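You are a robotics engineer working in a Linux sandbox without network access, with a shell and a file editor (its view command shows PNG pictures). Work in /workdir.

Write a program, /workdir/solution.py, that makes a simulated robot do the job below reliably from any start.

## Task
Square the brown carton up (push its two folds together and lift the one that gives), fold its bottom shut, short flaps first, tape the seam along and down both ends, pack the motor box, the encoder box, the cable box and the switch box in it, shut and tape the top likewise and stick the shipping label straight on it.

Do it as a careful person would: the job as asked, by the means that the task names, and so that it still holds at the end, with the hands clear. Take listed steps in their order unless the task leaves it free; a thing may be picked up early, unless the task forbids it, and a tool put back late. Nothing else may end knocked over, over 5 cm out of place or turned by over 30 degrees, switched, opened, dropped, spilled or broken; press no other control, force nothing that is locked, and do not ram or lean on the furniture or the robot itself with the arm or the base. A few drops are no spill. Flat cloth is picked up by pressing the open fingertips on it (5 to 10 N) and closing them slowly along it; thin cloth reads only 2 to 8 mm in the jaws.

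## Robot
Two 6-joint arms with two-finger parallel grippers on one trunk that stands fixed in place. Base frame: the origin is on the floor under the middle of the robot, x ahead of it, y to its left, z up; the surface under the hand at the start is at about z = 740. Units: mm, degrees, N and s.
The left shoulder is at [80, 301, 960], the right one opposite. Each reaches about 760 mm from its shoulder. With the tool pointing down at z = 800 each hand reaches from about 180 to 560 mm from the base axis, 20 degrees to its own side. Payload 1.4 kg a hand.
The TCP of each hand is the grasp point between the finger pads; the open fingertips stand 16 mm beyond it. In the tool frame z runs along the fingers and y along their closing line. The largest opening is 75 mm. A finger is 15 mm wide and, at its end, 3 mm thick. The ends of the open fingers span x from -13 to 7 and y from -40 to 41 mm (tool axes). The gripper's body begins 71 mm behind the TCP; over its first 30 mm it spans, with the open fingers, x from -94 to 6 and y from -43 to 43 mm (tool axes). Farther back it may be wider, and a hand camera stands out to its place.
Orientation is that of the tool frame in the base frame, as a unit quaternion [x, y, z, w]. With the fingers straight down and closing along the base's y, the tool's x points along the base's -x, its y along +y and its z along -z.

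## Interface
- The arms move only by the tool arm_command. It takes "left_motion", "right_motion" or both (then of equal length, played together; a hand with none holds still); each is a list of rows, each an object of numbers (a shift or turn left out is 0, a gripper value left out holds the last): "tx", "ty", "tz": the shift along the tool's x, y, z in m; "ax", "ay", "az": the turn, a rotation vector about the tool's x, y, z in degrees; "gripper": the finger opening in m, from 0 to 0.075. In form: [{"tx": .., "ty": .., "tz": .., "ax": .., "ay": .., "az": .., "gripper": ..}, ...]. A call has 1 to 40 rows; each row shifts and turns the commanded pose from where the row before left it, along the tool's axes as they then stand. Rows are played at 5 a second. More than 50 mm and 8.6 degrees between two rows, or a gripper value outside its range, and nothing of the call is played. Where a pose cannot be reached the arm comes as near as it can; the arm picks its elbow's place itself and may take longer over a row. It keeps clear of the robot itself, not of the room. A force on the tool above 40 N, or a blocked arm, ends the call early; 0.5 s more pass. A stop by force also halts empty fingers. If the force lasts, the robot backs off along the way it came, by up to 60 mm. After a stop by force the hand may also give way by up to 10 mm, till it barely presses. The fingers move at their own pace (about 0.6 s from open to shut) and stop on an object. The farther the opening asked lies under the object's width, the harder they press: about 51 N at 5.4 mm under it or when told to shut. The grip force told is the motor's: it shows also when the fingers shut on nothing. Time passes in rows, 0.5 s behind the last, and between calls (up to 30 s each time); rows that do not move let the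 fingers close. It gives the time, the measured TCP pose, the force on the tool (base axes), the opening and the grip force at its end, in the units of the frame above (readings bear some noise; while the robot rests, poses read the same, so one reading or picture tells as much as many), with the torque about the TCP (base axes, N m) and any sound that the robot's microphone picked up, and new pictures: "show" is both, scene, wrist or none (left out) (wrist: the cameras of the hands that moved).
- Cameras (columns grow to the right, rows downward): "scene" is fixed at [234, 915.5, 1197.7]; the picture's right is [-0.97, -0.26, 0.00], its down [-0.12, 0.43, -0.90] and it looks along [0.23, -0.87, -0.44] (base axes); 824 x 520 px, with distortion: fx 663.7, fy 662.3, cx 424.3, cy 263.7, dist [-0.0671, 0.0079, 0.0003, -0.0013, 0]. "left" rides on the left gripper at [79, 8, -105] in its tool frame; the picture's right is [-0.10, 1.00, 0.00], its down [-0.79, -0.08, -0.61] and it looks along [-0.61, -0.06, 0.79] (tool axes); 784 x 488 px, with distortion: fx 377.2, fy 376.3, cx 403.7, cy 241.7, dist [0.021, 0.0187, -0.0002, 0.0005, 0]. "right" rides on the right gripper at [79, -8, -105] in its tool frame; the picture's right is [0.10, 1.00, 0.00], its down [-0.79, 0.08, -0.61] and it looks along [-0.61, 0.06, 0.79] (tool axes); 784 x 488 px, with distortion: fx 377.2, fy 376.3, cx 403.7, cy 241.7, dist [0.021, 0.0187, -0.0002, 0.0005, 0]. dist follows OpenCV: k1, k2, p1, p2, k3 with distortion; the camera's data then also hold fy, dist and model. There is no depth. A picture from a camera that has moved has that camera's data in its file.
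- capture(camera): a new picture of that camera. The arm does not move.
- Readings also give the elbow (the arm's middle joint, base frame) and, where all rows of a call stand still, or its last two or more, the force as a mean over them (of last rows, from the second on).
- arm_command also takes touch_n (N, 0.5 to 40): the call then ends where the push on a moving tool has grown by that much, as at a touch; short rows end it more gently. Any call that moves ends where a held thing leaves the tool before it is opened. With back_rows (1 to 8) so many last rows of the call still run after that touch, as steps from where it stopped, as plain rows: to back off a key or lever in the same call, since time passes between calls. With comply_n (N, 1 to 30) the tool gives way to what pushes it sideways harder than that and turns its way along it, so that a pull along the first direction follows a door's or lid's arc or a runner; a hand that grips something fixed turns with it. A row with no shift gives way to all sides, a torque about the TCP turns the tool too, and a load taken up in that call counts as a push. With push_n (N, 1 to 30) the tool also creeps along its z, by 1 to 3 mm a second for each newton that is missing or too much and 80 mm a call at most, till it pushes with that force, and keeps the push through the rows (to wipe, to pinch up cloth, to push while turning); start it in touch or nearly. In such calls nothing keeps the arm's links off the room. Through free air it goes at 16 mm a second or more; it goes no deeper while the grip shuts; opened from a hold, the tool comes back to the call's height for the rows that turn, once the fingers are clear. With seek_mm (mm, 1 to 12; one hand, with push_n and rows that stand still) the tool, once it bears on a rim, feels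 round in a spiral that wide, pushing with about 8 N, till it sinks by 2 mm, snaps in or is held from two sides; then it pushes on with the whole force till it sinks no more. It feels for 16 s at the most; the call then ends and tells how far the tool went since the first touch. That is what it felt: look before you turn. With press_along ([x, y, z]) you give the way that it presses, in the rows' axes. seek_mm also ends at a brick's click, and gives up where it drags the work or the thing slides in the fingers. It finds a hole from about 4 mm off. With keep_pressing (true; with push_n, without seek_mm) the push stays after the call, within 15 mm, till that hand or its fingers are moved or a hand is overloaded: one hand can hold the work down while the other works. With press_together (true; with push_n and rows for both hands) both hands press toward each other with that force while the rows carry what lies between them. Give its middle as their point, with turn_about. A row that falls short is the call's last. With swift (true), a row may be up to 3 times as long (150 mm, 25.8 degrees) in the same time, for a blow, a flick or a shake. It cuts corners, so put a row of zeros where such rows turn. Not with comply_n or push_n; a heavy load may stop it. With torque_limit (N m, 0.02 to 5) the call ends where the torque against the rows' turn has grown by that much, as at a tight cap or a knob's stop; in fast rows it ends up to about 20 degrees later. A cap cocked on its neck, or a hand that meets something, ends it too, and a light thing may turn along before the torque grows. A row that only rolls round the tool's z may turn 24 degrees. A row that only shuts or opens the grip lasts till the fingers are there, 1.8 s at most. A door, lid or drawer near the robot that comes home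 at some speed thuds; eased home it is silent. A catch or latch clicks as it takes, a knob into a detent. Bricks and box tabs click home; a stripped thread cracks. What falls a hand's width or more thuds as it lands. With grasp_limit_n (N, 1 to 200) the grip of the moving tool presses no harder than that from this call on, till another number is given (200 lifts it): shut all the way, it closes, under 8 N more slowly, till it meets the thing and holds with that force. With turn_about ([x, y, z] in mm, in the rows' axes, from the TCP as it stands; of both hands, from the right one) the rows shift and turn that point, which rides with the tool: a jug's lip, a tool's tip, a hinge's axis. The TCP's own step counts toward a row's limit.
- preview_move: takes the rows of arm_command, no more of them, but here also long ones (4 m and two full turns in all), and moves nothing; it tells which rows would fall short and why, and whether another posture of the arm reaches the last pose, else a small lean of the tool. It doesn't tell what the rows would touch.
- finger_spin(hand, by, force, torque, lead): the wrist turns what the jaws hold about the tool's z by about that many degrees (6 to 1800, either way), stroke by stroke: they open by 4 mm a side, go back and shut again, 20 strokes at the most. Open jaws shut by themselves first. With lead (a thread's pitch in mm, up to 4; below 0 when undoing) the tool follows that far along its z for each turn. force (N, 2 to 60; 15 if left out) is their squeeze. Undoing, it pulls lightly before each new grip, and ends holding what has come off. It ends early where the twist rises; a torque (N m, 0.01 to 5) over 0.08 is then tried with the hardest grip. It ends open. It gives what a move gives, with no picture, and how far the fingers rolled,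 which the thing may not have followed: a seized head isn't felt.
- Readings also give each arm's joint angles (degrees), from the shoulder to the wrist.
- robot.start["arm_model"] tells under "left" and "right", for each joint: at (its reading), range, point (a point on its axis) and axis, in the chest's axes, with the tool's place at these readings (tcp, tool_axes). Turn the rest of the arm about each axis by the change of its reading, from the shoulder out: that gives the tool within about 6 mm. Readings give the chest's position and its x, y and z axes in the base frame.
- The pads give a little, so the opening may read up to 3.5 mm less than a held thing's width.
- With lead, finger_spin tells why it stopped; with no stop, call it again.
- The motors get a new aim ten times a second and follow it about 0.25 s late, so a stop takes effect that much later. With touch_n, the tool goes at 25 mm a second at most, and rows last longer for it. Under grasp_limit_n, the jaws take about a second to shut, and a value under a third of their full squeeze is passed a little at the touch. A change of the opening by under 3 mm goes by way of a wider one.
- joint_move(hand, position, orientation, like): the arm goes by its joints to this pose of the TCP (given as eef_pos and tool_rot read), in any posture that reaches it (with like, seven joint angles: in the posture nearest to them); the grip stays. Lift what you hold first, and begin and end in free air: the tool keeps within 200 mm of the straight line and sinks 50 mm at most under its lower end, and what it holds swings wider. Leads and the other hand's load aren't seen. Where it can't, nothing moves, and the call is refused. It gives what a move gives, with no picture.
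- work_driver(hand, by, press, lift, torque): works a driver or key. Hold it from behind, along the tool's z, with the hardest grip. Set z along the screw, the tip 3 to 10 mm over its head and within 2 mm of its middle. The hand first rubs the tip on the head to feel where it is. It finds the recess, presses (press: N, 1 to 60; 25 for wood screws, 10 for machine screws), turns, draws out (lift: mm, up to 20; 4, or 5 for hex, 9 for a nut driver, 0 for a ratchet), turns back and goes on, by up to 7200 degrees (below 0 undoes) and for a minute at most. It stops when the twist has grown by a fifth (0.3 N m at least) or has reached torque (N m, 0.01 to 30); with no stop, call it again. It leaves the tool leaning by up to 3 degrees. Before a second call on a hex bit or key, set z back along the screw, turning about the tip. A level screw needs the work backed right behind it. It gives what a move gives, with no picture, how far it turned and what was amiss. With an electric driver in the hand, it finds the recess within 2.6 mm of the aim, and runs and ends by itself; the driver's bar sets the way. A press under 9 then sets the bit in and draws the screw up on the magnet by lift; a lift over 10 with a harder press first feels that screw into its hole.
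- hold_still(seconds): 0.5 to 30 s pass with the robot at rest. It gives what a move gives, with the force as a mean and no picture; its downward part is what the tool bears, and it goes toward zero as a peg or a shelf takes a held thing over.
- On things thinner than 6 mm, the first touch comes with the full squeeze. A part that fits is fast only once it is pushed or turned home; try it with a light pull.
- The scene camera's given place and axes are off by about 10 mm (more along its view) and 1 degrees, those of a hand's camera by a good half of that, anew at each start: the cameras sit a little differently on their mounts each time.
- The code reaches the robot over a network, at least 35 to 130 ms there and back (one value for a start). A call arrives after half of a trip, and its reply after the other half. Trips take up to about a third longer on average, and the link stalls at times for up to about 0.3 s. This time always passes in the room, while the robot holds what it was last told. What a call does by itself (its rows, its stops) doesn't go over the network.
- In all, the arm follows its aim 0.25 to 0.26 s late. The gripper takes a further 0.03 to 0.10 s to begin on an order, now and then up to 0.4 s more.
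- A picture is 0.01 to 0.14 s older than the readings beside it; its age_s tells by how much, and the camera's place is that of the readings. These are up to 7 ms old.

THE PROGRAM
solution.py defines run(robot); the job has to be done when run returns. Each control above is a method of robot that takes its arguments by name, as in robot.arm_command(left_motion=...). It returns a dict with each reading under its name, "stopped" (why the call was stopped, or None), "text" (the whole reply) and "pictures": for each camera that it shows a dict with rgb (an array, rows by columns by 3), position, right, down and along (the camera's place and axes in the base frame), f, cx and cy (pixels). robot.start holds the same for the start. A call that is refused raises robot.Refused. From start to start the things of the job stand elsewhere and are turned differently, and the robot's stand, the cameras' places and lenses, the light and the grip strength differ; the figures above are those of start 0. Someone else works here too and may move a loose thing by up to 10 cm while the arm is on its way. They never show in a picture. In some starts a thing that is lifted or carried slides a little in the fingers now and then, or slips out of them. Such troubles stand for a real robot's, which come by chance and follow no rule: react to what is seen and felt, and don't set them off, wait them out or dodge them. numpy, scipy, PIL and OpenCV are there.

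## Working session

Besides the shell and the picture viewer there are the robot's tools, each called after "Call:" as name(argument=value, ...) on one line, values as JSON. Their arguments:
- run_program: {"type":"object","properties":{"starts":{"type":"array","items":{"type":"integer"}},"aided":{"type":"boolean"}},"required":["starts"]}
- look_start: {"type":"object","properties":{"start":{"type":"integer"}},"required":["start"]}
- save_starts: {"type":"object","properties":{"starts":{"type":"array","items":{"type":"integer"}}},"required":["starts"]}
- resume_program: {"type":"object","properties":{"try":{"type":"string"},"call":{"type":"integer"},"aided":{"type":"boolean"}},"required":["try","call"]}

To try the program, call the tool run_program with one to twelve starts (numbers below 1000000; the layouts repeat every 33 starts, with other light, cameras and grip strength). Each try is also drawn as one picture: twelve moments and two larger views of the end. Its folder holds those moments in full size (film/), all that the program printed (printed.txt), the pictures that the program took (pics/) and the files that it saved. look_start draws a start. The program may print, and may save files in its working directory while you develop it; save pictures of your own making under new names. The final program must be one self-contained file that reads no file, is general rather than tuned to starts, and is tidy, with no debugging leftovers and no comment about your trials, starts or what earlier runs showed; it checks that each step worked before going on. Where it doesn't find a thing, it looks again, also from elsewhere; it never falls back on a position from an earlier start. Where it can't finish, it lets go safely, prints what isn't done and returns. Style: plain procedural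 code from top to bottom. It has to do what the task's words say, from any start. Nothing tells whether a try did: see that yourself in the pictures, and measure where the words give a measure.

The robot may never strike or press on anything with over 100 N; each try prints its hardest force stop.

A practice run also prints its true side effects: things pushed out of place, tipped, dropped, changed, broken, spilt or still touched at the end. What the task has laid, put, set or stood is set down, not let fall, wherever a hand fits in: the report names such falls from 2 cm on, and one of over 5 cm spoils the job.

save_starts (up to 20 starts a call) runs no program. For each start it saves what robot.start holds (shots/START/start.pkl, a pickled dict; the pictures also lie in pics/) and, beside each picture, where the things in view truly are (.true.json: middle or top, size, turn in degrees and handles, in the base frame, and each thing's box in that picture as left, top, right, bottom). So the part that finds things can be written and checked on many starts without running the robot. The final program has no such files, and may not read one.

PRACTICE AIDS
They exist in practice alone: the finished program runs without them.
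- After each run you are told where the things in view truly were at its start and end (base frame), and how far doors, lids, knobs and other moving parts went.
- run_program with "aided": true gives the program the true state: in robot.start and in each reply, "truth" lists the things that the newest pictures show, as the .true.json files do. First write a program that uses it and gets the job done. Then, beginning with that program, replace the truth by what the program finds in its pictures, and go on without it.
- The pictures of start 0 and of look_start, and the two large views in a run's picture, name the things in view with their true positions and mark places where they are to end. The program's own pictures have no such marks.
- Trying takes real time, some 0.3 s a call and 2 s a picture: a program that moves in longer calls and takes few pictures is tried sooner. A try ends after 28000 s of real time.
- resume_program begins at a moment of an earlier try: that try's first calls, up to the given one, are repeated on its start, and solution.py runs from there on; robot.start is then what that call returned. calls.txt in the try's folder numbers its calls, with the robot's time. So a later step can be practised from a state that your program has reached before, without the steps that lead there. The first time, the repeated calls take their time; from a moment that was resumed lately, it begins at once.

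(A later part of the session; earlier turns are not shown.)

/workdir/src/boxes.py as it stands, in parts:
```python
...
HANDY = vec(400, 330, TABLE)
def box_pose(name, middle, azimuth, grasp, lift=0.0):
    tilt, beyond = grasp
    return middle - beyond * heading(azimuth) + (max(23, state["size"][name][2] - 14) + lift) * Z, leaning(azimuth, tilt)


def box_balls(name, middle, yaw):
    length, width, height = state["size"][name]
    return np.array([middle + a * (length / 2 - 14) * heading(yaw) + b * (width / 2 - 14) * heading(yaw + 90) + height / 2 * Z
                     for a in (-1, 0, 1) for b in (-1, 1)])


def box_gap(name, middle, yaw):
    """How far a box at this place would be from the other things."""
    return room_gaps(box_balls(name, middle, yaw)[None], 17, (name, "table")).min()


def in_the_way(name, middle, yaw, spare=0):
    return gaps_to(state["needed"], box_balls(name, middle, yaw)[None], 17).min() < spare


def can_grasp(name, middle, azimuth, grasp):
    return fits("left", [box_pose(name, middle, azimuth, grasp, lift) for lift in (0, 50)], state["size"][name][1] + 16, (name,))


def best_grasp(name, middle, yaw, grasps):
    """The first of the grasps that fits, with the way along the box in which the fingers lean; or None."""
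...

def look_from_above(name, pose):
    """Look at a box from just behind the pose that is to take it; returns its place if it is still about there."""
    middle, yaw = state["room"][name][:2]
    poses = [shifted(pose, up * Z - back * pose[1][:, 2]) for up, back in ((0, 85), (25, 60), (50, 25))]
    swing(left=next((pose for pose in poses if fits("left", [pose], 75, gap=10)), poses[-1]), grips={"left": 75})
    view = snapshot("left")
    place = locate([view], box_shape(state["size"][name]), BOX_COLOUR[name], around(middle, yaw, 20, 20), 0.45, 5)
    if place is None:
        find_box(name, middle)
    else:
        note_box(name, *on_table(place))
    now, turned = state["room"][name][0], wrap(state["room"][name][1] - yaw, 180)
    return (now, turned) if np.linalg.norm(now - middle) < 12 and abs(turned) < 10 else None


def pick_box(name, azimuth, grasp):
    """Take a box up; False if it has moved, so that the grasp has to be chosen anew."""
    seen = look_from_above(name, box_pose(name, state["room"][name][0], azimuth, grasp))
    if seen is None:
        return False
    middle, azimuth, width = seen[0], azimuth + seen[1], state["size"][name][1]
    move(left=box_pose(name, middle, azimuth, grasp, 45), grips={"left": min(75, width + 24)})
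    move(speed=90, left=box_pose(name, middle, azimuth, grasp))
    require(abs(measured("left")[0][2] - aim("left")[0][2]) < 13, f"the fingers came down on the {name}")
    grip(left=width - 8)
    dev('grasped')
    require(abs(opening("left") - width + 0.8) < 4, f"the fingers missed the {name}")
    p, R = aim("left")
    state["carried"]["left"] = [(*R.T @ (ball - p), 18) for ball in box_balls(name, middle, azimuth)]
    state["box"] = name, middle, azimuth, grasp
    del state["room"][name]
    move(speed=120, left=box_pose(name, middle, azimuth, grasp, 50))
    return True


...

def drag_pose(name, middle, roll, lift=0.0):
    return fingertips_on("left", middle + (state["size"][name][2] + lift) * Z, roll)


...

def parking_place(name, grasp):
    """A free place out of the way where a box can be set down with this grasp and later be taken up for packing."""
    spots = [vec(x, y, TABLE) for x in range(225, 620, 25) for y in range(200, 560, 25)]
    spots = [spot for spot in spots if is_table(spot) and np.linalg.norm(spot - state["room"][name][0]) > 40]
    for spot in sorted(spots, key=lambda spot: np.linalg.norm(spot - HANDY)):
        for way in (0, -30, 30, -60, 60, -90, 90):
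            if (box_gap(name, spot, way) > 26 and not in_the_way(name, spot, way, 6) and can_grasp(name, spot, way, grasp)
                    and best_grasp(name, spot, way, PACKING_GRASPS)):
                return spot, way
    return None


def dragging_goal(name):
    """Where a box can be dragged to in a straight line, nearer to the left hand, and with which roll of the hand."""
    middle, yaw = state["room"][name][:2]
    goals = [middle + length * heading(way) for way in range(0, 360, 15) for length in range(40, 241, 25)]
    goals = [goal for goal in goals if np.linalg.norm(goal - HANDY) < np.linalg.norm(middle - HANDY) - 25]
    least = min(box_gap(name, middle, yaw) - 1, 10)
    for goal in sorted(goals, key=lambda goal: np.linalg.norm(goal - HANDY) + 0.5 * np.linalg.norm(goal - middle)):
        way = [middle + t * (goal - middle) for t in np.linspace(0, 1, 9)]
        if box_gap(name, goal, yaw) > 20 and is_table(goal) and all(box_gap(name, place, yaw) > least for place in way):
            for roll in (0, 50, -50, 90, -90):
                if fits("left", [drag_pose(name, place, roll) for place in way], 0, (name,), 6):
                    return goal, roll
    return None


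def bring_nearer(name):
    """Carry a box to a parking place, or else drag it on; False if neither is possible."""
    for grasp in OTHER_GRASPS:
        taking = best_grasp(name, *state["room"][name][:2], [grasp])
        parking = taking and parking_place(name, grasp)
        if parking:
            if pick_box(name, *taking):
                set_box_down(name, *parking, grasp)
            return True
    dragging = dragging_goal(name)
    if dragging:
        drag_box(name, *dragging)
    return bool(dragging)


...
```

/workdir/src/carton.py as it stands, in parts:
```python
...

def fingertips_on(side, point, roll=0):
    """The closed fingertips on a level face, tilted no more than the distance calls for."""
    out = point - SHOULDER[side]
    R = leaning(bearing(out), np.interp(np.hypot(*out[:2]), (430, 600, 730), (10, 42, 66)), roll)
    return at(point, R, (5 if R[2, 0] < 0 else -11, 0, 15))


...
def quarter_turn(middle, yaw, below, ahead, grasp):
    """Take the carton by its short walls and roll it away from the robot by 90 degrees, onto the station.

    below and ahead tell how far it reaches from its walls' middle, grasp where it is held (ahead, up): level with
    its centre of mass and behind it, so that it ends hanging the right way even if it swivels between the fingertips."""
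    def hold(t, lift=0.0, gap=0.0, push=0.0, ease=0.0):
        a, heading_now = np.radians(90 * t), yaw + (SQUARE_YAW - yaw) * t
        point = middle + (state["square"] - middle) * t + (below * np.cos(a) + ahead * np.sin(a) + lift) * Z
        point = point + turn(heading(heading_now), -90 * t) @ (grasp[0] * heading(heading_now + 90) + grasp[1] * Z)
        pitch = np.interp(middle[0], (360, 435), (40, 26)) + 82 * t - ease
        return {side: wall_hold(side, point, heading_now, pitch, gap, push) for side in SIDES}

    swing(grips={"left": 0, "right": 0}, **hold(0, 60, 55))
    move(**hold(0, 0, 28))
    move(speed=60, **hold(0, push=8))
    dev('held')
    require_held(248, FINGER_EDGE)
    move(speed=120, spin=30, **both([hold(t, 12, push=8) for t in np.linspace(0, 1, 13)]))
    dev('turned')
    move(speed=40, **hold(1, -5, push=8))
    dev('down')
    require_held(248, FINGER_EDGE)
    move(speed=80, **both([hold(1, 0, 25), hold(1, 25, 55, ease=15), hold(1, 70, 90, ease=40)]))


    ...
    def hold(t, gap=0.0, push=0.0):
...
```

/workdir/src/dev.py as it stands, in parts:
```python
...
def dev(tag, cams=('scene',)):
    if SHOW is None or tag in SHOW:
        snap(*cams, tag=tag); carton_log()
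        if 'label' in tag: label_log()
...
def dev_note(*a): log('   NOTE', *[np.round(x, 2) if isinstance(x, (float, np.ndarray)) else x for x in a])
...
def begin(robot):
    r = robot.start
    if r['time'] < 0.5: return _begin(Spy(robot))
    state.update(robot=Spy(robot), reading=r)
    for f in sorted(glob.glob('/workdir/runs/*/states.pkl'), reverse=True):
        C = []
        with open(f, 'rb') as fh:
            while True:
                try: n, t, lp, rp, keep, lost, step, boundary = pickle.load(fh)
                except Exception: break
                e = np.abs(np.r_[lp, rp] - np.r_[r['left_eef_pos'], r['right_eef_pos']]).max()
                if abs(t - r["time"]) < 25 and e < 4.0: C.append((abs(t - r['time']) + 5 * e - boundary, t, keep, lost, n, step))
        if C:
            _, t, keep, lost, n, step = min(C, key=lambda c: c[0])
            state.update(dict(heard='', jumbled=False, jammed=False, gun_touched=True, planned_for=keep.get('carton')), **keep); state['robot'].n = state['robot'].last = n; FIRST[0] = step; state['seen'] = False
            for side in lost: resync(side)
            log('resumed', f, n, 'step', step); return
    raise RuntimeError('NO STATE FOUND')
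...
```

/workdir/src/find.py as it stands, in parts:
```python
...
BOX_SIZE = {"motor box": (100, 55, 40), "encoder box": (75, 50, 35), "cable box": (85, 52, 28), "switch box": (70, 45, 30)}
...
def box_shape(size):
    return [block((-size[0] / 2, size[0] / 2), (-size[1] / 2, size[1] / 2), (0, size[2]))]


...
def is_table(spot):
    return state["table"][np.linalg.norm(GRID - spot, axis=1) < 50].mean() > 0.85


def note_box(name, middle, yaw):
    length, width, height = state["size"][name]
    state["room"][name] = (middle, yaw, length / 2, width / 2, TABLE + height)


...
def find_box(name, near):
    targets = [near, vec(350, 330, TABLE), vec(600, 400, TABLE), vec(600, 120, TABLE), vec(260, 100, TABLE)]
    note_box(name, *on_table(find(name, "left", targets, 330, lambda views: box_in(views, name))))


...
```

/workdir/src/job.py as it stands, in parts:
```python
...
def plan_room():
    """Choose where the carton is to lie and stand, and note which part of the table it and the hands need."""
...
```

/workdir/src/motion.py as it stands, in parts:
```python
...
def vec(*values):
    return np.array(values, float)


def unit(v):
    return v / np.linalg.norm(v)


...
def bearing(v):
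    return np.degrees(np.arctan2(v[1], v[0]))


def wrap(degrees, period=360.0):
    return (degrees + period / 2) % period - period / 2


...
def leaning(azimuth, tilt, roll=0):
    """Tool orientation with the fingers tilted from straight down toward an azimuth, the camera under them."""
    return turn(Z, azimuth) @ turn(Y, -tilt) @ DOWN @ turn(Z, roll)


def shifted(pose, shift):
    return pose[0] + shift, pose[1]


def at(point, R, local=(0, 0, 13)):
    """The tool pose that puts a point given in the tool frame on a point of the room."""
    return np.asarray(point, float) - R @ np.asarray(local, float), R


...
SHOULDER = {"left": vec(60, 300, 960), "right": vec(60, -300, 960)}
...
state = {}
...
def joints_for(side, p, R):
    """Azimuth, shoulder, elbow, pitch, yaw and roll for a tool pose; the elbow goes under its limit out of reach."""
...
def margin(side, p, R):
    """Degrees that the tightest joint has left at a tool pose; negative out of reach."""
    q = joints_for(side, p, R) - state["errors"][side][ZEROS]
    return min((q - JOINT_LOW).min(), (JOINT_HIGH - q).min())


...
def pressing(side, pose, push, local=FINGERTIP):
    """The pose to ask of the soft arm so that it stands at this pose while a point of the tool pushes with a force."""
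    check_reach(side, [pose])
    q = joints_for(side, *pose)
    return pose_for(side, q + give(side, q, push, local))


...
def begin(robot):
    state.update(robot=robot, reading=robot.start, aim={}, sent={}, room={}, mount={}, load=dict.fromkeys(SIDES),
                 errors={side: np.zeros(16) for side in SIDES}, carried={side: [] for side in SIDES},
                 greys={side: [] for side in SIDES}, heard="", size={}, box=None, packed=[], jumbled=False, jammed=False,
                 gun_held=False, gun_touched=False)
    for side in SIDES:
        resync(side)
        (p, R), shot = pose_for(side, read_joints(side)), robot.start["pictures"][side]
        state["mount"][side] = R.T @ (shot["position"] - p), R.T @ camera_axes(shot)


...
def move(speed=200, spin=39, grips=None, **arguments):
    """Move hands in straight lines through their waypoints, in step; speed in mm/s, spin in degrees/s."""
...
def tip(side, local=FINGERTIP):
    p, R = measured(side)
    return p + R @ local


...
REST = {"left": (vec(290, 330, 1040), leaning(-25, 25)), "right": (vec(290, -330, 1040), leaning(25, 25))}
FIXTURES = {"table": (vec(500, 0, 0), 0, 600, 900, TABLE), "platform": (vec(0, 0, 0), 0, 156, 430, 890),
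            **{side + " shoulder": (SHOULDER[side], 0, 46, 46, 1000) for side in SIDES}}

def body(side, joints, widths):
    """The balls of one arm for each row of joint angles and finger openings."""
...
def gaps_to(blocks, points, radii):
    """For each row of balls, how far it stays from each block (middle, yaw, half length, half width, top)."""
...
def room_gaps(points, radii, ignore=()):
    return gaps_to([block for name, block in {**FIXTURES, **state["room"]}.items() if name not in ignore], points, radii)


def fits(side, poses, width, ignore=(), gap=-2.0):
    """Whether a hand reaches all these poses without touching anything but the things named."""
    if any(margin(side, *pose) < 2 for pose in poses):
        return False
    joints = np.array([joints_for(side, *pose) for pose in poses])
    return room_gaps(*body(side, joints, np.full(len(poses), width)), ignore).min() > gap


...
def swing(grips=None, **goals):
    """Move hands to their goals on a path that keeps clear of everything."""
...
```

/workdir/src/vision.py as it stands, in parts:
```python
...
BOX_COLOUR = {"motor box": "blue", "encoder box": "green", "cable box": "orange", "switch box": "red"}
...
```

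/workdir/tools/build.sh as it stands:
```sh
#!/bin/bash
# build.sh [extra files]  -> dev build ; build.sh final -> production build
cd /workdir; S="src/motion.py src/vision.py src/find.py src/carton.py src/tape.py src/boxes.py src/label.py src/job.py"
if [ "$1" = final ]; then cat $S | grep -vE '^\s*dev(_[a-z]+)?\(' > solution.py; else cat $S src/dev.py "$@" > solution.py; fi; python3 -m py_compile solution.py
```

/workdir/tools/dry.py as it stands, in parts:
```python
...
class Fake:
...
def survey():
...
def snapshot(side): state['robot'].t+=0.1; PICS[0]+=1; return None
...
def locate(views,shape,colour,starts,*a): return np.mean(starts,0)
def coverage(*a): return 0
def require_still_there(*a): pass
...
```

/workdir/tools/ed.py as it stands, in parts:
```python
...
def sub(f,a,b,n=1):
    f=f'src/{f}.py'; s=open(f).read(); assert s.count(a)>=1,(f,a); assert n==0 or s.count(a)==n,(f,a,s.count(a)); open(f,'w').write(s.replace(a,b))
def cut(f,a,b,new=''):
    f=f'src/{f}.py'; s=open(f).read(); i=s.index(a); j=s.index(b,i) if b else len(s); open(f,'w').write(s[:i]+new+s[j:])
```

```bash
cd /workdir && cat tools/ed.py && python3 - <<'E'
exec(open('tools/ed.py').read())
sub('carton','+ 82 * t - ease','+ 87 * t - ease')
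sub('carton','move(speed=40, **hold(1, -5, push=8))','move(speed=40, **hold(1, -3, push=8))')
sub('motion','"platform": (vec(0, 0, 0), 0, 156, 430, 890)','"platform": (vec(0, 0, 0), 0, 166, 430, 875)')
sub('motion','(SHOULDER[side], 0, 46, 46, 1000)','(SHOULDER[side], 0, 52, 52, 1000)')
sub('motion','packed=[], jumbled=False','packed=[], tried=[], jumbled=False')
sub('dev',"dict(heard='', ","dict(heard='', tried=[], ")
sub('carton','''def fingertips_on(side, point, roll=0):
    """The closed fingertips on a level face, tilted no more than the distance calls for."""
    out = point - SHOULDER[side]
    R = leaning(bearing(out), np.interp(np.hypot(*out[:2]), (430, 600, 730), (10, 42, 66)), roll)
    return at(point, R, (5 if R[2, 0] < 0 else -11, 0, 15))
''','''def fingertips_on(side, point):
    """The closed fingertips on a level face, tilted no more than the distance calls for."""
    out = point - SHOULDER[side]
    return at(point, leaning(bearing(out), np.interp(np.hypot(*out[:2]), (430, 600, 700), (10, 42, 55))), (5, 0, 15))
''')
sub('boxes','''def can_grasp(name, middle, azimuth, grasp):
    return fits(''','''def can_grasp(name, middle, azimuth, grasp):
    """Whether a grasp fits at a place and has not been tried there before."""
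    if any(tried == (name, grasp) and np.linalg.norm(place - middle) < 10 for tried, place in state["tried"]):
        return False
    return fits(''')
cut('boxes','def look_from_above','    move(speed=90, left=box_pose(name, middle, azimuth, grasp))','''def come_over(name, width, pose_at):
    """Look at a box and bring the hand over it; returns its place and how far it is turned, or None if it has been moved."""
    middle, yaw = state["room"][name][:2]
    for looked_twice in (False, True):
        find_box(name, middle)
        now, turned = state["room"][name][0], wrap(state["room"][name][1] - yaw, 180)
        if np.linalg.norm(now - middle) > 12 or abs(turned) > 10:
            return None
        swing(left=pose_at(now, turned), grips={"left": width})
        dev_note('hover', coverage([snapshot("left")], box_shape(state["size"][name]), (*now[:2], yaw + turned), BOX_COLOUR[name]))
        if looked_twice or coverage([snapshot("left")], box_shape(state["size"][name]), (*now[:2], yaw + turned), BOX_COLOUR[name]) > 0.7:
            return now, turned


def pick_box(name, azimuth, grasp):
    """Take a box up; False if it has been moved, so that the grasp has to be chosen anew."""
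    width = state["size"][name][1]
    state["tried"].append(((name, grasp), state["room"][name][0]))
    seen = come_over(name, min(75, width + 24), lambda middle, turned: box_pose(name, middle, azimuth + turned, grasp, 50))
    if seen is None:
        return False
    middle, azimuth = seen[0], azimuth + seen[1]
''')
cut('boxes','def drag_pose','def parking_place','''def drag_poses(name, middle, goal, lift=0.0):
    """The fingertips on a box on its way to a goal; they bear on its rear half, as far as they reach, lest it tip."""
    rear = np.clip(698 - np.linalg.norm((middle - SHOULDER["left"])[:2]), -12, 11)
    return [fingertips_on("left", place - rear * unit(goal - middle) + (state["size"][name][2] + lift) * Z)
            for place in np.linspace(middle, goal, 9)]


def drag_box(name, goal):
    seen = come_over(name, 0, lambda middle, _: drag_poses(name, middle, goal, 35)[0])
    if seen is None:
        return
    way = drag_poses(name, seen[0], goal)
    move(speed=60, left=[shifted(way[0], -6 * Z), pressing("left", way[0], -7 * Z)])
    move(speed=80, left=[pressing("left", pose, 3.5 * unit(goal - seen[0]) - 7 * Z) for pose in way])
    dev('dragged')
    move(speed=120, left=[way[-1], shifted(way[-1], 35 * Z)])
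    note_box(name, goal, state["room"][name][1])
    find_box(name, goal)


''')
sub('boxes','nearer to the left hand, and with which roll of the hand."""','nearer to the left hand; or None."""')
cut('boxes','        way = [middle + t * (goal - middle) for t in np.linspace(0, 1, 9)]','def bring_nearer','''        if (box_gap(name, goal, yaw) > 20 and is_table(goal) and all(box_gap(name, place, yaw) > least for place in np.linspace(middle, goal, 9))
                and fits("left", drag_poses(name, middle, goal), 0, (name,), 5)):
            return goal
    return None


''')
sub('boxes','''    dragging = dragging_goal(name)
    if dragging:
        drag_box(name, *dragging)
    return bool(dragging)''','''    goal = dragging_goal(name)
    if goal is not None:
        drag_box(name, goal)
    return goal is not None''')
E
sed -n 80,120p tools/dry.py; cat tools/dryall.sh; sed -i 's/^def coverage(\*a): return 0/def coverage(v,shape,*a): return 0 if shape is LABEL_ON_FEEDER else 1/' tools/dry.py; sed -n 48,75p src/boxes.py
```

```text
import os; os.chdir('/workdir')
def sub(f,a,b,n=1):
    f=f'src/{f}.py'; s=open(f).read(); assert s.count(a)>=1,(f,a); assert n==0 or s.count(a)==n,(f,a,s.count(a)); open(f,'w').write(s.replace(a,b))
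def cut(f,a,b,new=''):
    f=f'src/{f}.py'; s=open(f).read(); i=s.index(a); j=s.index(b,i) if b else len(s); open(f,'w').write(s[:i]+new+s[j:])
JOB[0]=('s',survey)
for L in map(int,sys.argv[1:]):
    EV=[]; LOW={}; PICS=[0]; f=Fake(); begin(f); t=time.process_time(); res='ok'
    for name,step,*a in JOB:
        try: step(*a)
        except Failed as e: res=f'FAIL {name}: {e}'; break
    print(L,res,f't={f.t:.0f} pics {PICS[0]} cpu {time.process_time()-t:.0f}',state['square'][0],state['top'][0],*EV,LOW,flush=True)
cd /workdir; (timeout 550 python3 tools/dry.py $(seq 0 2 32) > /tmp/d0.txt 2>&1 &) ; timeout 550 python3 tools/dry.py $(seq 1 2 31) > /tmp/d1.txt 2>&1; while pgrep -f tools/dry.py >/dev/null; do sleep 1; done; cat /tmp/d0.txt /tmp/d1.txt | sort -n | sed 's/\.0 / /g; s/\. / /g; s/\.\]/]/g' | cut -c1-300


def come_over(name, width, pose_at):
    """Look at a box and bring the hand over it; returns its place and how far it is turned, or None if it has been moved."""
    middle, yaw = state["room"][name][:2]
    for looked_twice in (False, True):
        find_box(name, middle)
        now, turned = state["room"][name][0], wrap(state["room"][name][1] - yaw, 180)
        if np.linalg.norm(now - middle) > 12 or abs(turned) > 10:
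            return None
        swing(left=pose_at(now, turned), grips={"left": width})
        dev_note('hover', coverage([snapshot("left")], box_shape(state["size"][name]), (*now[:2], yaw + turned), BOX_COLOUR[name]))
        if looked_twice or coverage([snapshot("left")], box_shape(state["size"][name]), (*now[:2], yaw + turned), BOX_COLOUR[name]) > 0.7:
            return now, turned


def pick_box(name, azimuth, grasp):
    """Take a box up; False if it has been moved, so that the grasp has to be chosen anew."""
    width = state["size"][name][1]
    state["tried"].append(((name, grasp), state["room"][name][0]))
    seen = come_over(name, min(75, width + 24), lambda middle, turned: box_pose(name, middle, azimuth + turned, grasp, 50))
    if seen is None:
        return False
    middle, azimuth = seen[0], azimuth + seen[1]
    move(speed=90, left=box_pose(name, middle, azimuth, grasp))
    require(abs(measured("left")[0][2] - aim("left")[0][2]) < 13, f"the fingers came down on the {name}")
    grip(left=width - 8)
    dev('grasped')
```

```bash
cd /workdir && python3 - <<'E'
exec(open('tools/ed.py').read())
cut('boxes',"        dev_note('hover'",'            return now, turned','''        covered = coverage([snapshot("left")], box_shape(state["size"][name]), (*now[:2], yaw + turned), BOX_COLOUR[name])
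        dev_note('hover', covered)
        if looked_twice or covered > 0.7:
''')
E
time bash tools/dryall.sh
```

```text
0 ok t=684 pics 56 cpu 16 400 430 G[ 414 -491]54 G[ 349 -349]14 {}
1 ok t=743 pics 62 cpu 21 360 400 G[ 354 -534]54 e>[400 350] m>[450 450] s>[400 350] G[ 285 -430]10 {'plan come_over': '-1 l:platform 0s', 'plan set_box_down': '0 l:platform 0s', 'plan carton_views': "-46 r:('board', 3) 1s", 'plan slide': "-46 r:('board', 3) 1s", 'plan lay_tape': "-26 r:('board', 5)
2 ok t=715 pics 61 cpu 16 400 430 G[ 416 -491]54 s~[641  91] s>[300 300] G[ 367 -306]10 {}
3 ok t=709 pics 60 cpu 18 400 430 G[ 329 -491]54 e>[325 325] c>[525 375] G[ 240 -345]10 {'plan carton_views': "-7 r:('board', 4) 0s", 'plan slide': "-9 r:('board', 4) 0s"}
4 ok t=721 pics 63 cpu 17 400 430 G[ 354 -493]54 m>[400 350] c~[604 295] s>[400 350] G[ 305 -389]10 {}
5 ok t=729 pics 62 cpu 16 400 430 G[ 393 -579]54 m>[400 350] s>[300 300] c>[400 450] G[ 344 -490]10 {}
6 ok t=744 pics 68 cpu 16 435 430 G[ 507 -461]54 m>[400 350] e~[720 322] c~[465 306] s>[375 350] e>[350 450] G[ 456 -343]7 {'fold_short_flapsL': -4}
7 ok t=727 pics 62 cpu 16 400 430 G[ 299 -511]54 m>[400 350] c>[400 450] e>[275 325] G[ 250 -335]10 {}
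8 ok t=745 pics 69 cpu 16 400 430 G[ 354 -513]54 e>[475 350] c~[622 140] c~[622 205] c~[559 268] s>[350 325] G[ 305 -439]10 {}
9 ok t=712 pics 60 cpu 16 400 430 G[ 445 -520]54 e>[475 350] s>[400 350] G[ 396 -431]10 {}
10 ok t=694 pics 58 cpu 15 400 430 G[ 378 -491]54 e>[375 350] G[ 312 -291]13 {}
11 ok t=692 pics 58 cpu 17 400 430 G[ 354 -491]54 e>[400 350] G[ 305 -339]10 {}
12 ok t=710 pics 60 cpu 19 400 430 G[ 332 -491]54 e>[400 350] s>[300 325] m>[500 375] G[ 263 -371]10 {}
13 FAIL making room: the boxes are still in the way t=202 pics 26 cpu 12 435 430 G[ 404 -563]54 m>[350 250] c>[550 325] e>[525 450] c>[575 275] c>[550 350] c>[575 300] c>[575 250] c>[550 325] c>[575 275] c>[575 325] c>[575 250] c>[575 350] {}
14 ok t=707 pics 58 cpu 17 400 430 G[ 439 -482]54 e>[475 350] G[ 370 -407]10 {}
15 ok t=706 pics 60 cpu 17 400 430 G[ 408 -491]54 e>[375 350] c>[375 350] G[ 359 -351]10 {}
16 ok t=703 pics 62 cpu 18 400 430 G[ 400 -491]54 e~[442 357] s~[519 392] G[ 331 -340]10 {}
17 FAIL taking the label: the label is out of reach t=671 pics 61 cpu 19 400 410 G[ 269 -504]54 e>[400 350] s>[300 325] c>[500 350] m>[400 450] G[ 240 -400]10 {'plan carton_views': "-9 r:('board', 4) 1s", 'plan slide': "-11 r:('board', 4) 1s"}
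18 ok t=722 pics 62 cpu 18 400 430 G[ 375 -508]54 m>[325 325] e>[325 425] s>[350 325] G[ 326 -419]10 {}
19 ok t=712 pics 60 cpu 16 395 415 G[ 352 -499]54 e>[400 350] m>[400 450] G[ 283 -410]10 {'plan set_box_down': '2 l:platform 0s', 'plan come_over': '2 l:platform 0s', 'plan lower_into_carton': '2 l:platform 0s'}
20 ok t=720 pics 63 cpu 17 435 430 G[ 449 -558]54 m>[400 350] s>[350 250] e~[436 324] G[ 400 -484]10 {'fold_short_flapsL': -4}
21 ok t=724 pics 62 cpu 14 422 430 G[ 358 -491]54 e>[400 350] c>[500 375] m>[300 325] G[ 309 -346]10 {'fold_short_flapsL': -2}
22 ok t=739 pics 64 cpu 13 435 430 G[ 435 -506]54 m>[400 350] s>[525 350] e>[400 350] c>[400 350] G[ 426 -432]10 {'fold_short_flapsL': -4}
23 ok t=722 pics 62 cpu 13 400 430 G[ 388 -556]54 c>[400 350] e>[475 400] m>[300 375] G[ 342 -458]13 {}
24 ok t=702 pics 58 cpu 13 400 430 G[ 346 -491]54 m>[375 475] G[ 297 -378]10 {'plan set_box_down': '-10 l:platform 0s'}
25 ok t=709 pics 60 cpu 13 400 430 G[ 334 -491]54 s>[400 350] m>[300 325] G[ 245 -335]10 {}
26 ok t=700 pics 61 cpu 11 400 430 G[ 416 -491]54 m>[400 350] s~[463 304] G[ 347 -385]10 {}
27 ok t=758 pics 67 cpu 18 400 430 G[ 385 -502]54 m>[400 350] c>[325 250] e>[400 450] s~[562 165] s>[300 400] G[ 312 -416]5 {}
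28 ok t=728 pics 62 cpu 14 400 430 G[ 304 -558]54 s>[350 325] e>[325 400] c>[425 450] G[ 255 -484]10 {}
29 ok t=715 pics 60 cpu 14 400 405 G[ 300 -534]54 m>[375 350] c>[325 250] G[ 231 -460]10 {}
30 ok t=746 pics 65 cpu 14 419.7812353929937 430 G[ 404 -541]54 c>[400 350] m>[300 325] e>[500 350] s~[401 336] G[ 415 -467]10 {'fold_short_flapsL': -2}
31 ok t=710 pics 60 cpu 15 400 430 G[ 291 -507]54 c>[475 425] s>[525 325] G[ 262 -433]10 {}
32 ok t=728 pics 65 cpu 15 400 430 G[ 354 -493]54 c>[400 350] m>[300 325] e>[500 350] s~[424 312] G[ 305 -389]10 {}
real	4m30.218s
user	4m11.659s
sys	0m4.674s
```

```bash
cd /workdir && cat > /tmp/t7.py <<'E'
import sys
Ls=sys.argv[1:]; sys.argv=sys.argv[:1]
exec(open('/workdir/tools/dry.py').read())
for L in map(int,Ls):
    EV=[]; LOW={}; PICS=[0]; f=Fake(); begin(f); survey(); plan_room()
    print(L,'carton',state['carton'],'flat',state['flat'],'board',state['room']['board',0][:2], state['room'].get('dish'))
    for n in BOX_SIZE:
        m,y=state['room'][n][:2]; print('  ',n,m,y,'d',np.hypot(*(m-SHOULDER['left'])[:2]).round(),'way',in_the_way(n,m,y),'gap',box_gap(n,m,y).round(),gaps_to(state['needed'],box_balls(n,m,y)[None],17).round())
        P=drag_poses(n,m,m+60*unit(HANDY-m)); J=np.array([joints_for('left',*p) for p in P]); g=room_gaps(*body('left',J,np.zeros(len(J))),(n,)).min(0); N=[k for k in {**FIXTURES,**state['room']} if k!=n]
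        print('      margin',np.array([margin('left',*p) for p in P]),{k:round(x) for k,x in zip(N,g) if x<15})
E
python3 /tmp/t7.py 13 6 2 27 8
```

```text
13 carton (array([480., -80., 740.]), -90.0) flat [435. -35. 740.] board (array([842., -93., 740.]), np.float64(-91.10710138057858)) (array([410., 400., 740.]), 0, 60, 60, 762.0)
   motor box [383. 212. 740.] -75.0 d 335.0 way True gap 32.0 [[-18. -27. -24. -17.  32.  21.  11.  -0. -11. -21.]]
      margin [60. 60. 60. 60. 60. 60. 60. 60. 60.] {}
   encoder box [717. 323. 740.] 171.0 d 657.0 way False gap 59.0 [[116. 151. 158. 199. 189. 182. 176. 171. 166. 163.]]
      margin [40. 42. 45. 47. 49. 51. 53. 54. 56.] {}
   cable box [593. 239. 740.] 8.0 d 536.0 way False gap 58.0 [[31. 21. 25. 54. 81. 71. 60. 49. 39. 28.]]
      margin [62. 63. 63. 64. 64. 63. 62. 61. 59.] {}
   switch box [693.  21. 740.] 166.0 d 692.0 way True gap 15.0 [[-162.  129.   73.  159.   40.   47.   54.   62.   69.   77.]]
      margin [29. 32. 35. 37. 40. 42. 44. 46. 48.] {'table': 11, 'carton': 0}
6 carton (array([494., -32., 740.]), -94.0) flat [435. -35. 740.] board (array([881., -32., 740.]), -90) (array([494., 485., 740.]), 0, 60, 60, 762.0)
   motor box [495. 327. 740.] -90.0 d 436.0 way True gap 37.0 [[ 99. -21.  93.  47.  99.  99.  99.  98.  97.  96.]]
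      margin [50. 49. 47. 48. 49. 50. 51. 52. 53.] {}
   encoder box [765. 400. 740.] 33.0 d 712.0 way False gap 26.0 [[186. 220. 243. 280. 224. 227. 232. 237. 242. 248.]]
      margin [27. 31. 34. 37. 40. 42. 44. 46. 48.] {'motor box': 7, 'cable box': 4}
   cable box [651. 413. 740.] -29.0 d 602.0 way False gap 22.0 [[197. 137. 209. 210. 210. 209. 209. 210. 211. 213.]]
      margin [55. 57. 58. 59. 60. 60. 61. 61. 62.] {'motor box': 0}
   switch box [602. 273. 740.] 14.0 d 543.0 way False gap 40.0 [[68. 38. 62. 78. 75. 74. 72. 70. 68. 65.]]
      margin [62. 62. 63. 63. 64. 64. 63. 61. 60.] {}
2 carton (array([426.,  39., 740.]), -105.0) flat [400. -35. 740.] board (array([853.,  54., 740.]), np.float64(-90.22861492492493)) (array([371., 565., 740.]), 0, 60, 60, 762.0)
   motor box [361. 415. 740.] -143.0 d 322.0 way False gap 41.0 [[191.  73. 185. 141.  94. 111. 132. 152. 170. 188.]]
      margin [57. 57. 57. 57. 57. 58. 58. 58. 59.] {}
   encoder box [488. 348. 740.] -172.0 d 431.0 way False gap 42.0 [[142.  22. 136.  90.  73.  89. 103. 116. 128. 139.]]
      margin [50. 49. 48. 50. 51. 52. 53. 54. 55.] {}
   cable box [537. 467. 740.] 48.0 d 505.0 way False gap 43.0 [[246. 130. 240. 204. 189. 203. 215. 226. 235. 243.]]
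      margin [64. 63. 62. 60. 59. 58. 57. 56. 54.] {}
   switch box [664.   4. 740.] 120.0 d 673.0 way True gap 57.0 [[-162.  139.   83.  169.   67.   69.   72.   76.   81.   87.]]
      margin [35. 38. 40. 42. 44. 46. 48. 50. 51.] {'carton': 5}
27 carton (array([351., -57., 740.]), -86.0) flat [400. -35. 740.] board (array([810.,  -8., 740.]), np.float64(-89.88822572852823)) None
   motor box [329. 257. 740.] -110.0 d 272.0 way True gap 54.0 [[ 27. -11.  21.  21.  54.  49.  43.  37.  30.  24.]]
      margin [42. 43. 44. 46. 47. 48. 49. 50. 52.] {}
   encoder box [633. 169. 740.] 126.0 d 588.0 way True gap 41.0 [[-48. 103.  47. 133. 125. 110.  95.  81.  66.  51.]]
      margin [58. 59. 59. 60. 60. 61. 61. 62. 62.] {}
   cable box [520. 209. 740.] -126.0 d 469.0 way True gap 24.0 [[-13. -13. -19.  17.  26.  16.   2.  -8. -12. -16.]]
      margin [57. 56. 55. 54. 53. 52. 51. 50. 49.] {}
   switch box [624. -67. 740.] 21.0 d 673.0 way True gap 50.0 [[-162.  121.   38.  124.   98.   87.   76.   64.   53.   42.]]
      margin [35. 38. 40. 42. 44. 46. 48. 49. 51.] {'carton': 12}
8 carton (array([430., -30., 740.]), -90.0) flat [400. -35. 740.] board (array([815.,  -8., 740.]), np.float64(-88.55871679441654)) (array([360., 450., 740.]), 0, 60, 60, 762.0)
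   motor box [316. 315. 740.] 42.0 d 256.0 way False gap 24.0 [[89. 18. 83. 73. 89. 88. 88. 87. 86. 86.]]
      margin [37. 39. 41. 43. 45. 46. 48. 50. 52.] {'platform': 15}
   encoder box [464. 268. 740.] 155.0 d 405.0 way True gap 55.0 [[ 56. -48.  50.  13.  56.  55.  55.  54.  54.  53.]]
      margin [50. 51. 52. 53. 54. 55. 55. 56. 57.] {}
   cable box [639.  77. 740.] -105.0 d 620.0 way True gap 38.0 [[-146.  113.   57.  143.   39.   43.   48.   52.   57.   61.]]
      margin [51. 53. 54. 56. 57. 58. 59. 60. 60.] {}
   switch box [702. 307. 740.] 176.0 d 642.0 way False gap 80.0 [[105. 174. 163. 215. 154. 156. 159. 162. 165. 168.]]
      margin [45. 47. 49. 51. 53. 54. 56. 58. 59.] {}
```

```bash
cd /workdir && python3 - <<'E'
exec(open('tools/ed.py').read())
sub('carton','(430, 600, 700), (10, 42, 55)','(430, 600, 670, 700), (10, 41, 46, 54)')
sub('boxes','np.clip(698 - np.linalg.norm((middle - SHOULDER["left"])[:2]), -12, 11)','np.clip(682 - np.linalg.norm((middle - SHOULDER["left"])[:2]), -8, 11)')
E
(python3 tools/dry.py 13 6 2 > /tmp/d0.txt &) ; python3 tools/dry.py 27 8 16; sleep 5; cat /tmp/d0.txt; cat exp/q1.py
```

```text
27 ok t=758 pics 67 cpu 15 400.0 430.0 G[ 385. -502.]54 m>[400. 350.] c>[325. 250.] e>[400. 450.] s~[562. 165.] s>[300. 400.] G[ 312. -416.]5.0 {}
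8 ok t=745 pics 69 cpu 13 400.0 430.0 G[ 354. -513.]54 e>[475. 350.] c~[622. 140.] c~[622. 205.] c~[559. 268.] s>[350. 325.] G[ 305. -439.]10.0 {}
16 ok t=703 pics 62 cpu 17 400.0 430.0 G[ 400. -491.]54 e~[442. 357.] s~[519. 392.] G[ 331. -340.]10.0 {}
13 ok t=741 pics 65 cpu 18 435.0 430.0 G[ 404. -563.]54 m>[350. 250.] s~[676.  84.] s>[525. 350.] e>[350. 250.] G[ 355. -489.]10.0 {'fold_short_flapsL': -4}
6 ok t=716 pics 64 cpu 15 435.0 430.0 G[ 507. -461.]54 m>[400. 350.] c~[465. 306.] e~[581. 351.] G[ 456. -343.]7.0 {'fold_short_flapsL': -4}
SHOW = ('trouble', 'near90', 'far80', 'tape_over', 'tape_wall', 'label_free', '26', 'turned', 'down')
```

```bash
cd /workdir && echo "SHOW = ('trouble', 'far80', 'tape_wall', 'label_free', 'dragged', 'down')" > exp/q1.py && tools/build.sh exp/q1.py
```

```text
(no output)
```

Call:
run_program(starts=[6,13], aided=true)

```text
start 6: the program ran to its end; ended at 665 s after 395 calls; force stops 3, the hardest at 40 N; side effects: none; picture: runs/094_start6/film.png
truly, at the start (base frame, mm): brown carton middle [500.0, 53.0, 742.0], turned -94.0 degrees; motor box middle [495.0, 327.0, 760.0], turned -90.0 degrees; brown carton inside top [455.0, 57.0, 828.0], turned -94.0 degrees; encoder box middle [765.0, 400.0, 757.0], turned 33.0 degrees; cable box middle [651.0, 413.0, 754.0], turned -29.0 degrees; switch box middle [602.0, 273.0, 755.0], turned 14.0 degrees; shipping label middle [795.0, -330.0, 815.0], turned -52.0 degrees; brown carton back bottom flap middle [393.0, -109.0, 752.0], turned to 0.0 degrees (shut 90.0, open 0.0); brown carton right bottom flap middle [395.0, -144.0, 745.0], turned to -0.0 degrees (shut 90.0, open 0.0); brown carton front bottom flap middle [406.0, 61.0, 742.0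], turned to 0.0 degrees (shut 90.0, open 0.0); brown carton left bottom flap middle [413.0, 95.0, 749.0], turned to 0.0 degrees (shut 90.0, open 0.0); brown carton back wall middle [487.0, -116.0, 752.0], turned to 178.0 degrees (shut 90.0, open 0.0); brown carton right wall middle [484.0, -151.0, 745.0], turned to 2.0 degrees (shut 90.0, open 0.0); tennis ball middle [494.0, 485.0, 777.0], turned -101.0 degrees; brown carton left wall middle [502.0, 89.0, 749.0], turned to 2.0 degrees (shut 90.0, open 0.0); white dish middle [494.0, 485.0, 751.0], turned -101.0 degrees
truly, at the end (base frame, mm): brown carton middle [499.0, 24.0, 792.0], turned -89.0 degrees; motor box middle [385.0, -29.0, 767.0], turned 93.0 degrees; encoder box middle [764.0, 400.0, 757.0], turned 33.0 degrees; shipping label middle [795.0, -330.0, 815.0], turned -52.0 degrees; brown carton left top flap middle [410.0, 141.0, 882.0], turned to 0.2 degrees (shut 90.0, open 0.0); brown carton right top flap middle [415.0, -101.0, 882.0], turned to 1.4 degrees (shut 90.0, open 0.0); brown carton left wall middle [410.0, 141.0, 792.0], turned to 87.8 degrees (shut 90.0, open 0.0); brown carton back top flap middle [325.0, 15.0, 886.0], turned to -0.0 degrees (shut 90.0, open 0.0); brown carton right wall middle [415.0, -102.0, 792.0], turned to 87.8 degrees (shut 90.0, open 0.0); tennis ball middle [490.0, 492.0, 777.0], turned -102.0 degrees; red tape gun middle [551.0, -375.0, 769.0], turned 53.0 degrees; brown carton left bottom flap middle [412.0, 98.0, 746.0], turned to 89.9 degrees (shut 90.0, open 0.0); brown carton back wall middle [325.0, 15.0, 792.0], turned to 92.2 degrees (shut 90.0, open 0.0); brown carton front top flap middle [499.0, 24.0, 886.0], turned to 0.0 degrees (shut 90.0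, open 0.0)
truly, parts that move: brown carton back bottom flap turns from 90 (shut) to 0 (open) degrees: 0 at the start, -1.5 to 90.4 on the way, 90.2 at the end; brown carton right bottom flap turns from 90 (shut) to 0 (open) degrees: -0 at the start, -0 to 153.4 on the way, 89.9 at the end; brown carton front bottom flap turns from 90 (shut) to 0 (open) degrees: 0 at the start, -1.5 to 90.4 on the way, 90.2 at the end; brown carton left bottom flap turns from 90 (shut) to 0 (open) degrees: 0 at the start, 0 to 156.4 on the way, 89.9 at the end; brown carton back wall turns from 90 (shut) to 0 (open) degrees: 178 at the start, 45 to 178 on the way, 92.2 at the end; brown carton right wall turns from 90 (shut) to 0 (open) degrees: 2 at the start, 2 to 135 on the way, 87.8 at the end; brown carton left wall turns from 90 (shut) to 0 (open) degrees: 2 at the start, 2 to 135 on the way, 87.8 at the end; brown carton right top flap turns from 90 (shut) to 0 (open) degrees: -0 at the start, -0 to 3.1 on the way, 1.4 at the end
Trouble: a move was stopped: stopped in row 6 (left hand): the force on the tool passed its limit at 40 N (the readings are from after the stop); the commanded pose is now the measured one.
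Trouble: the encoder box cannot be taken up.
Trouble: a move was stopped: stopped in row 6 (left hand): the force on the tool passed its limit at 40 N (the readings are from after the stop); the commanded pose is now the measured one.
Trouble: a move was stopped: stopped in row 6 (left hand): the force on the tool passed its limit at 40 N (the readings are from after the stop); the commanded pose is now the measured one.
Not done: packing the encoder box; packing the cable box; packing the switch box; folding the short top flaps; shutting and taping the top; putting the tape gun back; sliding the carton back; taking the label; laying it on the carton; pressing it down; clearing the hands.

start 13: the program ran to its end; ended at 1190 s after 663 calls; force stops 1, the hardest at 40 N; side effects: none; picture: runs/094_start13/film.png
truly, at the start (base frame, mm): brown carton middle [480.0, 5.0, 742.0], turned -90.0 degrees; motor box middle [383.0, 212.0, 760.0], turned -75.0 degrees; brown carton inside top [435.0, 5.0, 828.0], turned -90.0 degrees; encoder box middle [717.0, 323.0, 757.0], turned 171.0 degrees; cable box middle [593.0, 239.0, 754.0], turned 8.0 degrees; switch box middle [693.0, 21.0, 755.0], turned 166.0 degrees; shipping label middle [675.0, -435.0, 815.0], turned -90.0 degrees; brown carton back bottom flap middle [386.0, -165.0, 752.0], turned to 0.0 degrees (shut 90.0, open 0.0); brown carton front bottom flap middle [386.0, 5.0, 742.0], turned to 0.0 degrees (shut 90.0, open 0.0); tennis ball middle [410.0, 400.0, 777.0], turned -90.0 degrees; brown carton left bottom flap middle [390.0, 40.0, 749.0], turned to 0.0 degrees (shut 90.0, open 0.0); brown carton right bottom flap middle [390.0, -200.0, 745.0], turned to -0.0 degrees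 (shut 90.0, open 0.0); white dish middle [410.0, 400.0, 751.0], turned -90.0 degrees; brown carton back wall middle [480.0, -165.0, 752.0], turned to 178.0 degrees (shut 90.0, open 0.0); brown carton left wall middle [480.0, 40.0, 749.0], turned to 2.0 degrees (shut 90.0, open 0.0); brown carton right wall middle [480.0, -200.0, 745.0], turned to 2.0 degrees (shut 90.0, open 0.0)
truly, at the end (base frame, mm): brown carton middle [526.0, 21.0, 792.0], turned -93.0 degrees; shipping label middle [399.0, 23.0, 845.0], turned -3.0 degrees; tennis ball middle [410.0, 400.0, 777.0], turned -90.0 degrees; white dish middle [410.0, 400.0, 751.0], turned -90.0 degrees; brown carton left top flap middle [446.0, 102.0, 839.0], turned to 90.2 degrees (shut 90.0, open 0.0); red tape gun middle [444.0, -456.0, 769.0], turned 10.0 degrees; brown carton left wall middle [447.0, 145.0, 792.0], turned to 87.8 degrees (shut 90.0, open 0.0); brown carton right wall middle [432.0, -98.0, 792.0], turned to 87.8 degrees (shut 90.0, open 0.0); brown carton right top flap middle [433.0, -55.0, 839.0], turned to 89.9 degrees (shut 90.0, open 0.0); brown carton back top flap middle [396.0, 23.0, 843.0], turned to 90.1 degrees (shut 90.0, open 0.0); brown carton back wall middle [353.0, 25.0, 792.0], turned to 92.2 degrees (shut 90.0, open 0.0); brown carton left bottom flap middle [446.0, 102.0, 745.0], turned to 89.7 degrees (shut 90.0, open 0.0); brown carton front top flap middle [483.0, 24.0, 843.0], turned to 90.1 degrees (shut 90.0, open 0.0); brown carton back bottom flap middle [396.0, 23.0, 742.0], turned to 90.0 degrees (shut 90.0, open 0.0)
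truly, parts that move: brown carton back bottom flap turns from 90 (shut) to 0 (open) degrees: 0 at the start, 0 to 90.4 on the way, 90 at the end; brown carton front bottom flap turns from 90 (shut) to 0 (open) degrees: 0 at the start, 0 to 90.4 on the way, 90.2 at the end; brown carton left bottom flap turns from 90 (shut) to 0 (open) degrees: 0 at the start, 0 to 153.2 on the way, 89.7 at the end; brown carton right bottom flap turns from 90 (shut) to 0 (open) degrees: -0 at the start, -0 to 156.4 on the way, 89.7 at the end; brown carton back wall turns from 90 (shut) to 0 (open) degrees: 178 at the start, 45 to 178 on the way, 92.2 at the end; brown carton left wall turns from 90 (shut) to 0 (open) degrees: 2 at the start, 2 to 135 on the way, 87.8 at the end; brown carton right wall turns from 90 (shut) to 0 (open) degrees: 2 at the start, 2 to 135 on the way, 87.8 at the end; brown carton right top flap turns from 90 (shut) to 0 (open) degrees: -0 at the start, -0.6 to 105.6 on the way, 89.9 at the end
Trouble: a move was stopped: stopped in row 5 (left hand): the force on the tool passed its limit at 40 N (the readings are from after the stop); the commanded pose is now the measured one.
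Trouble: the boxes are still in the way.
The carton is packed, taped and labelled.
```

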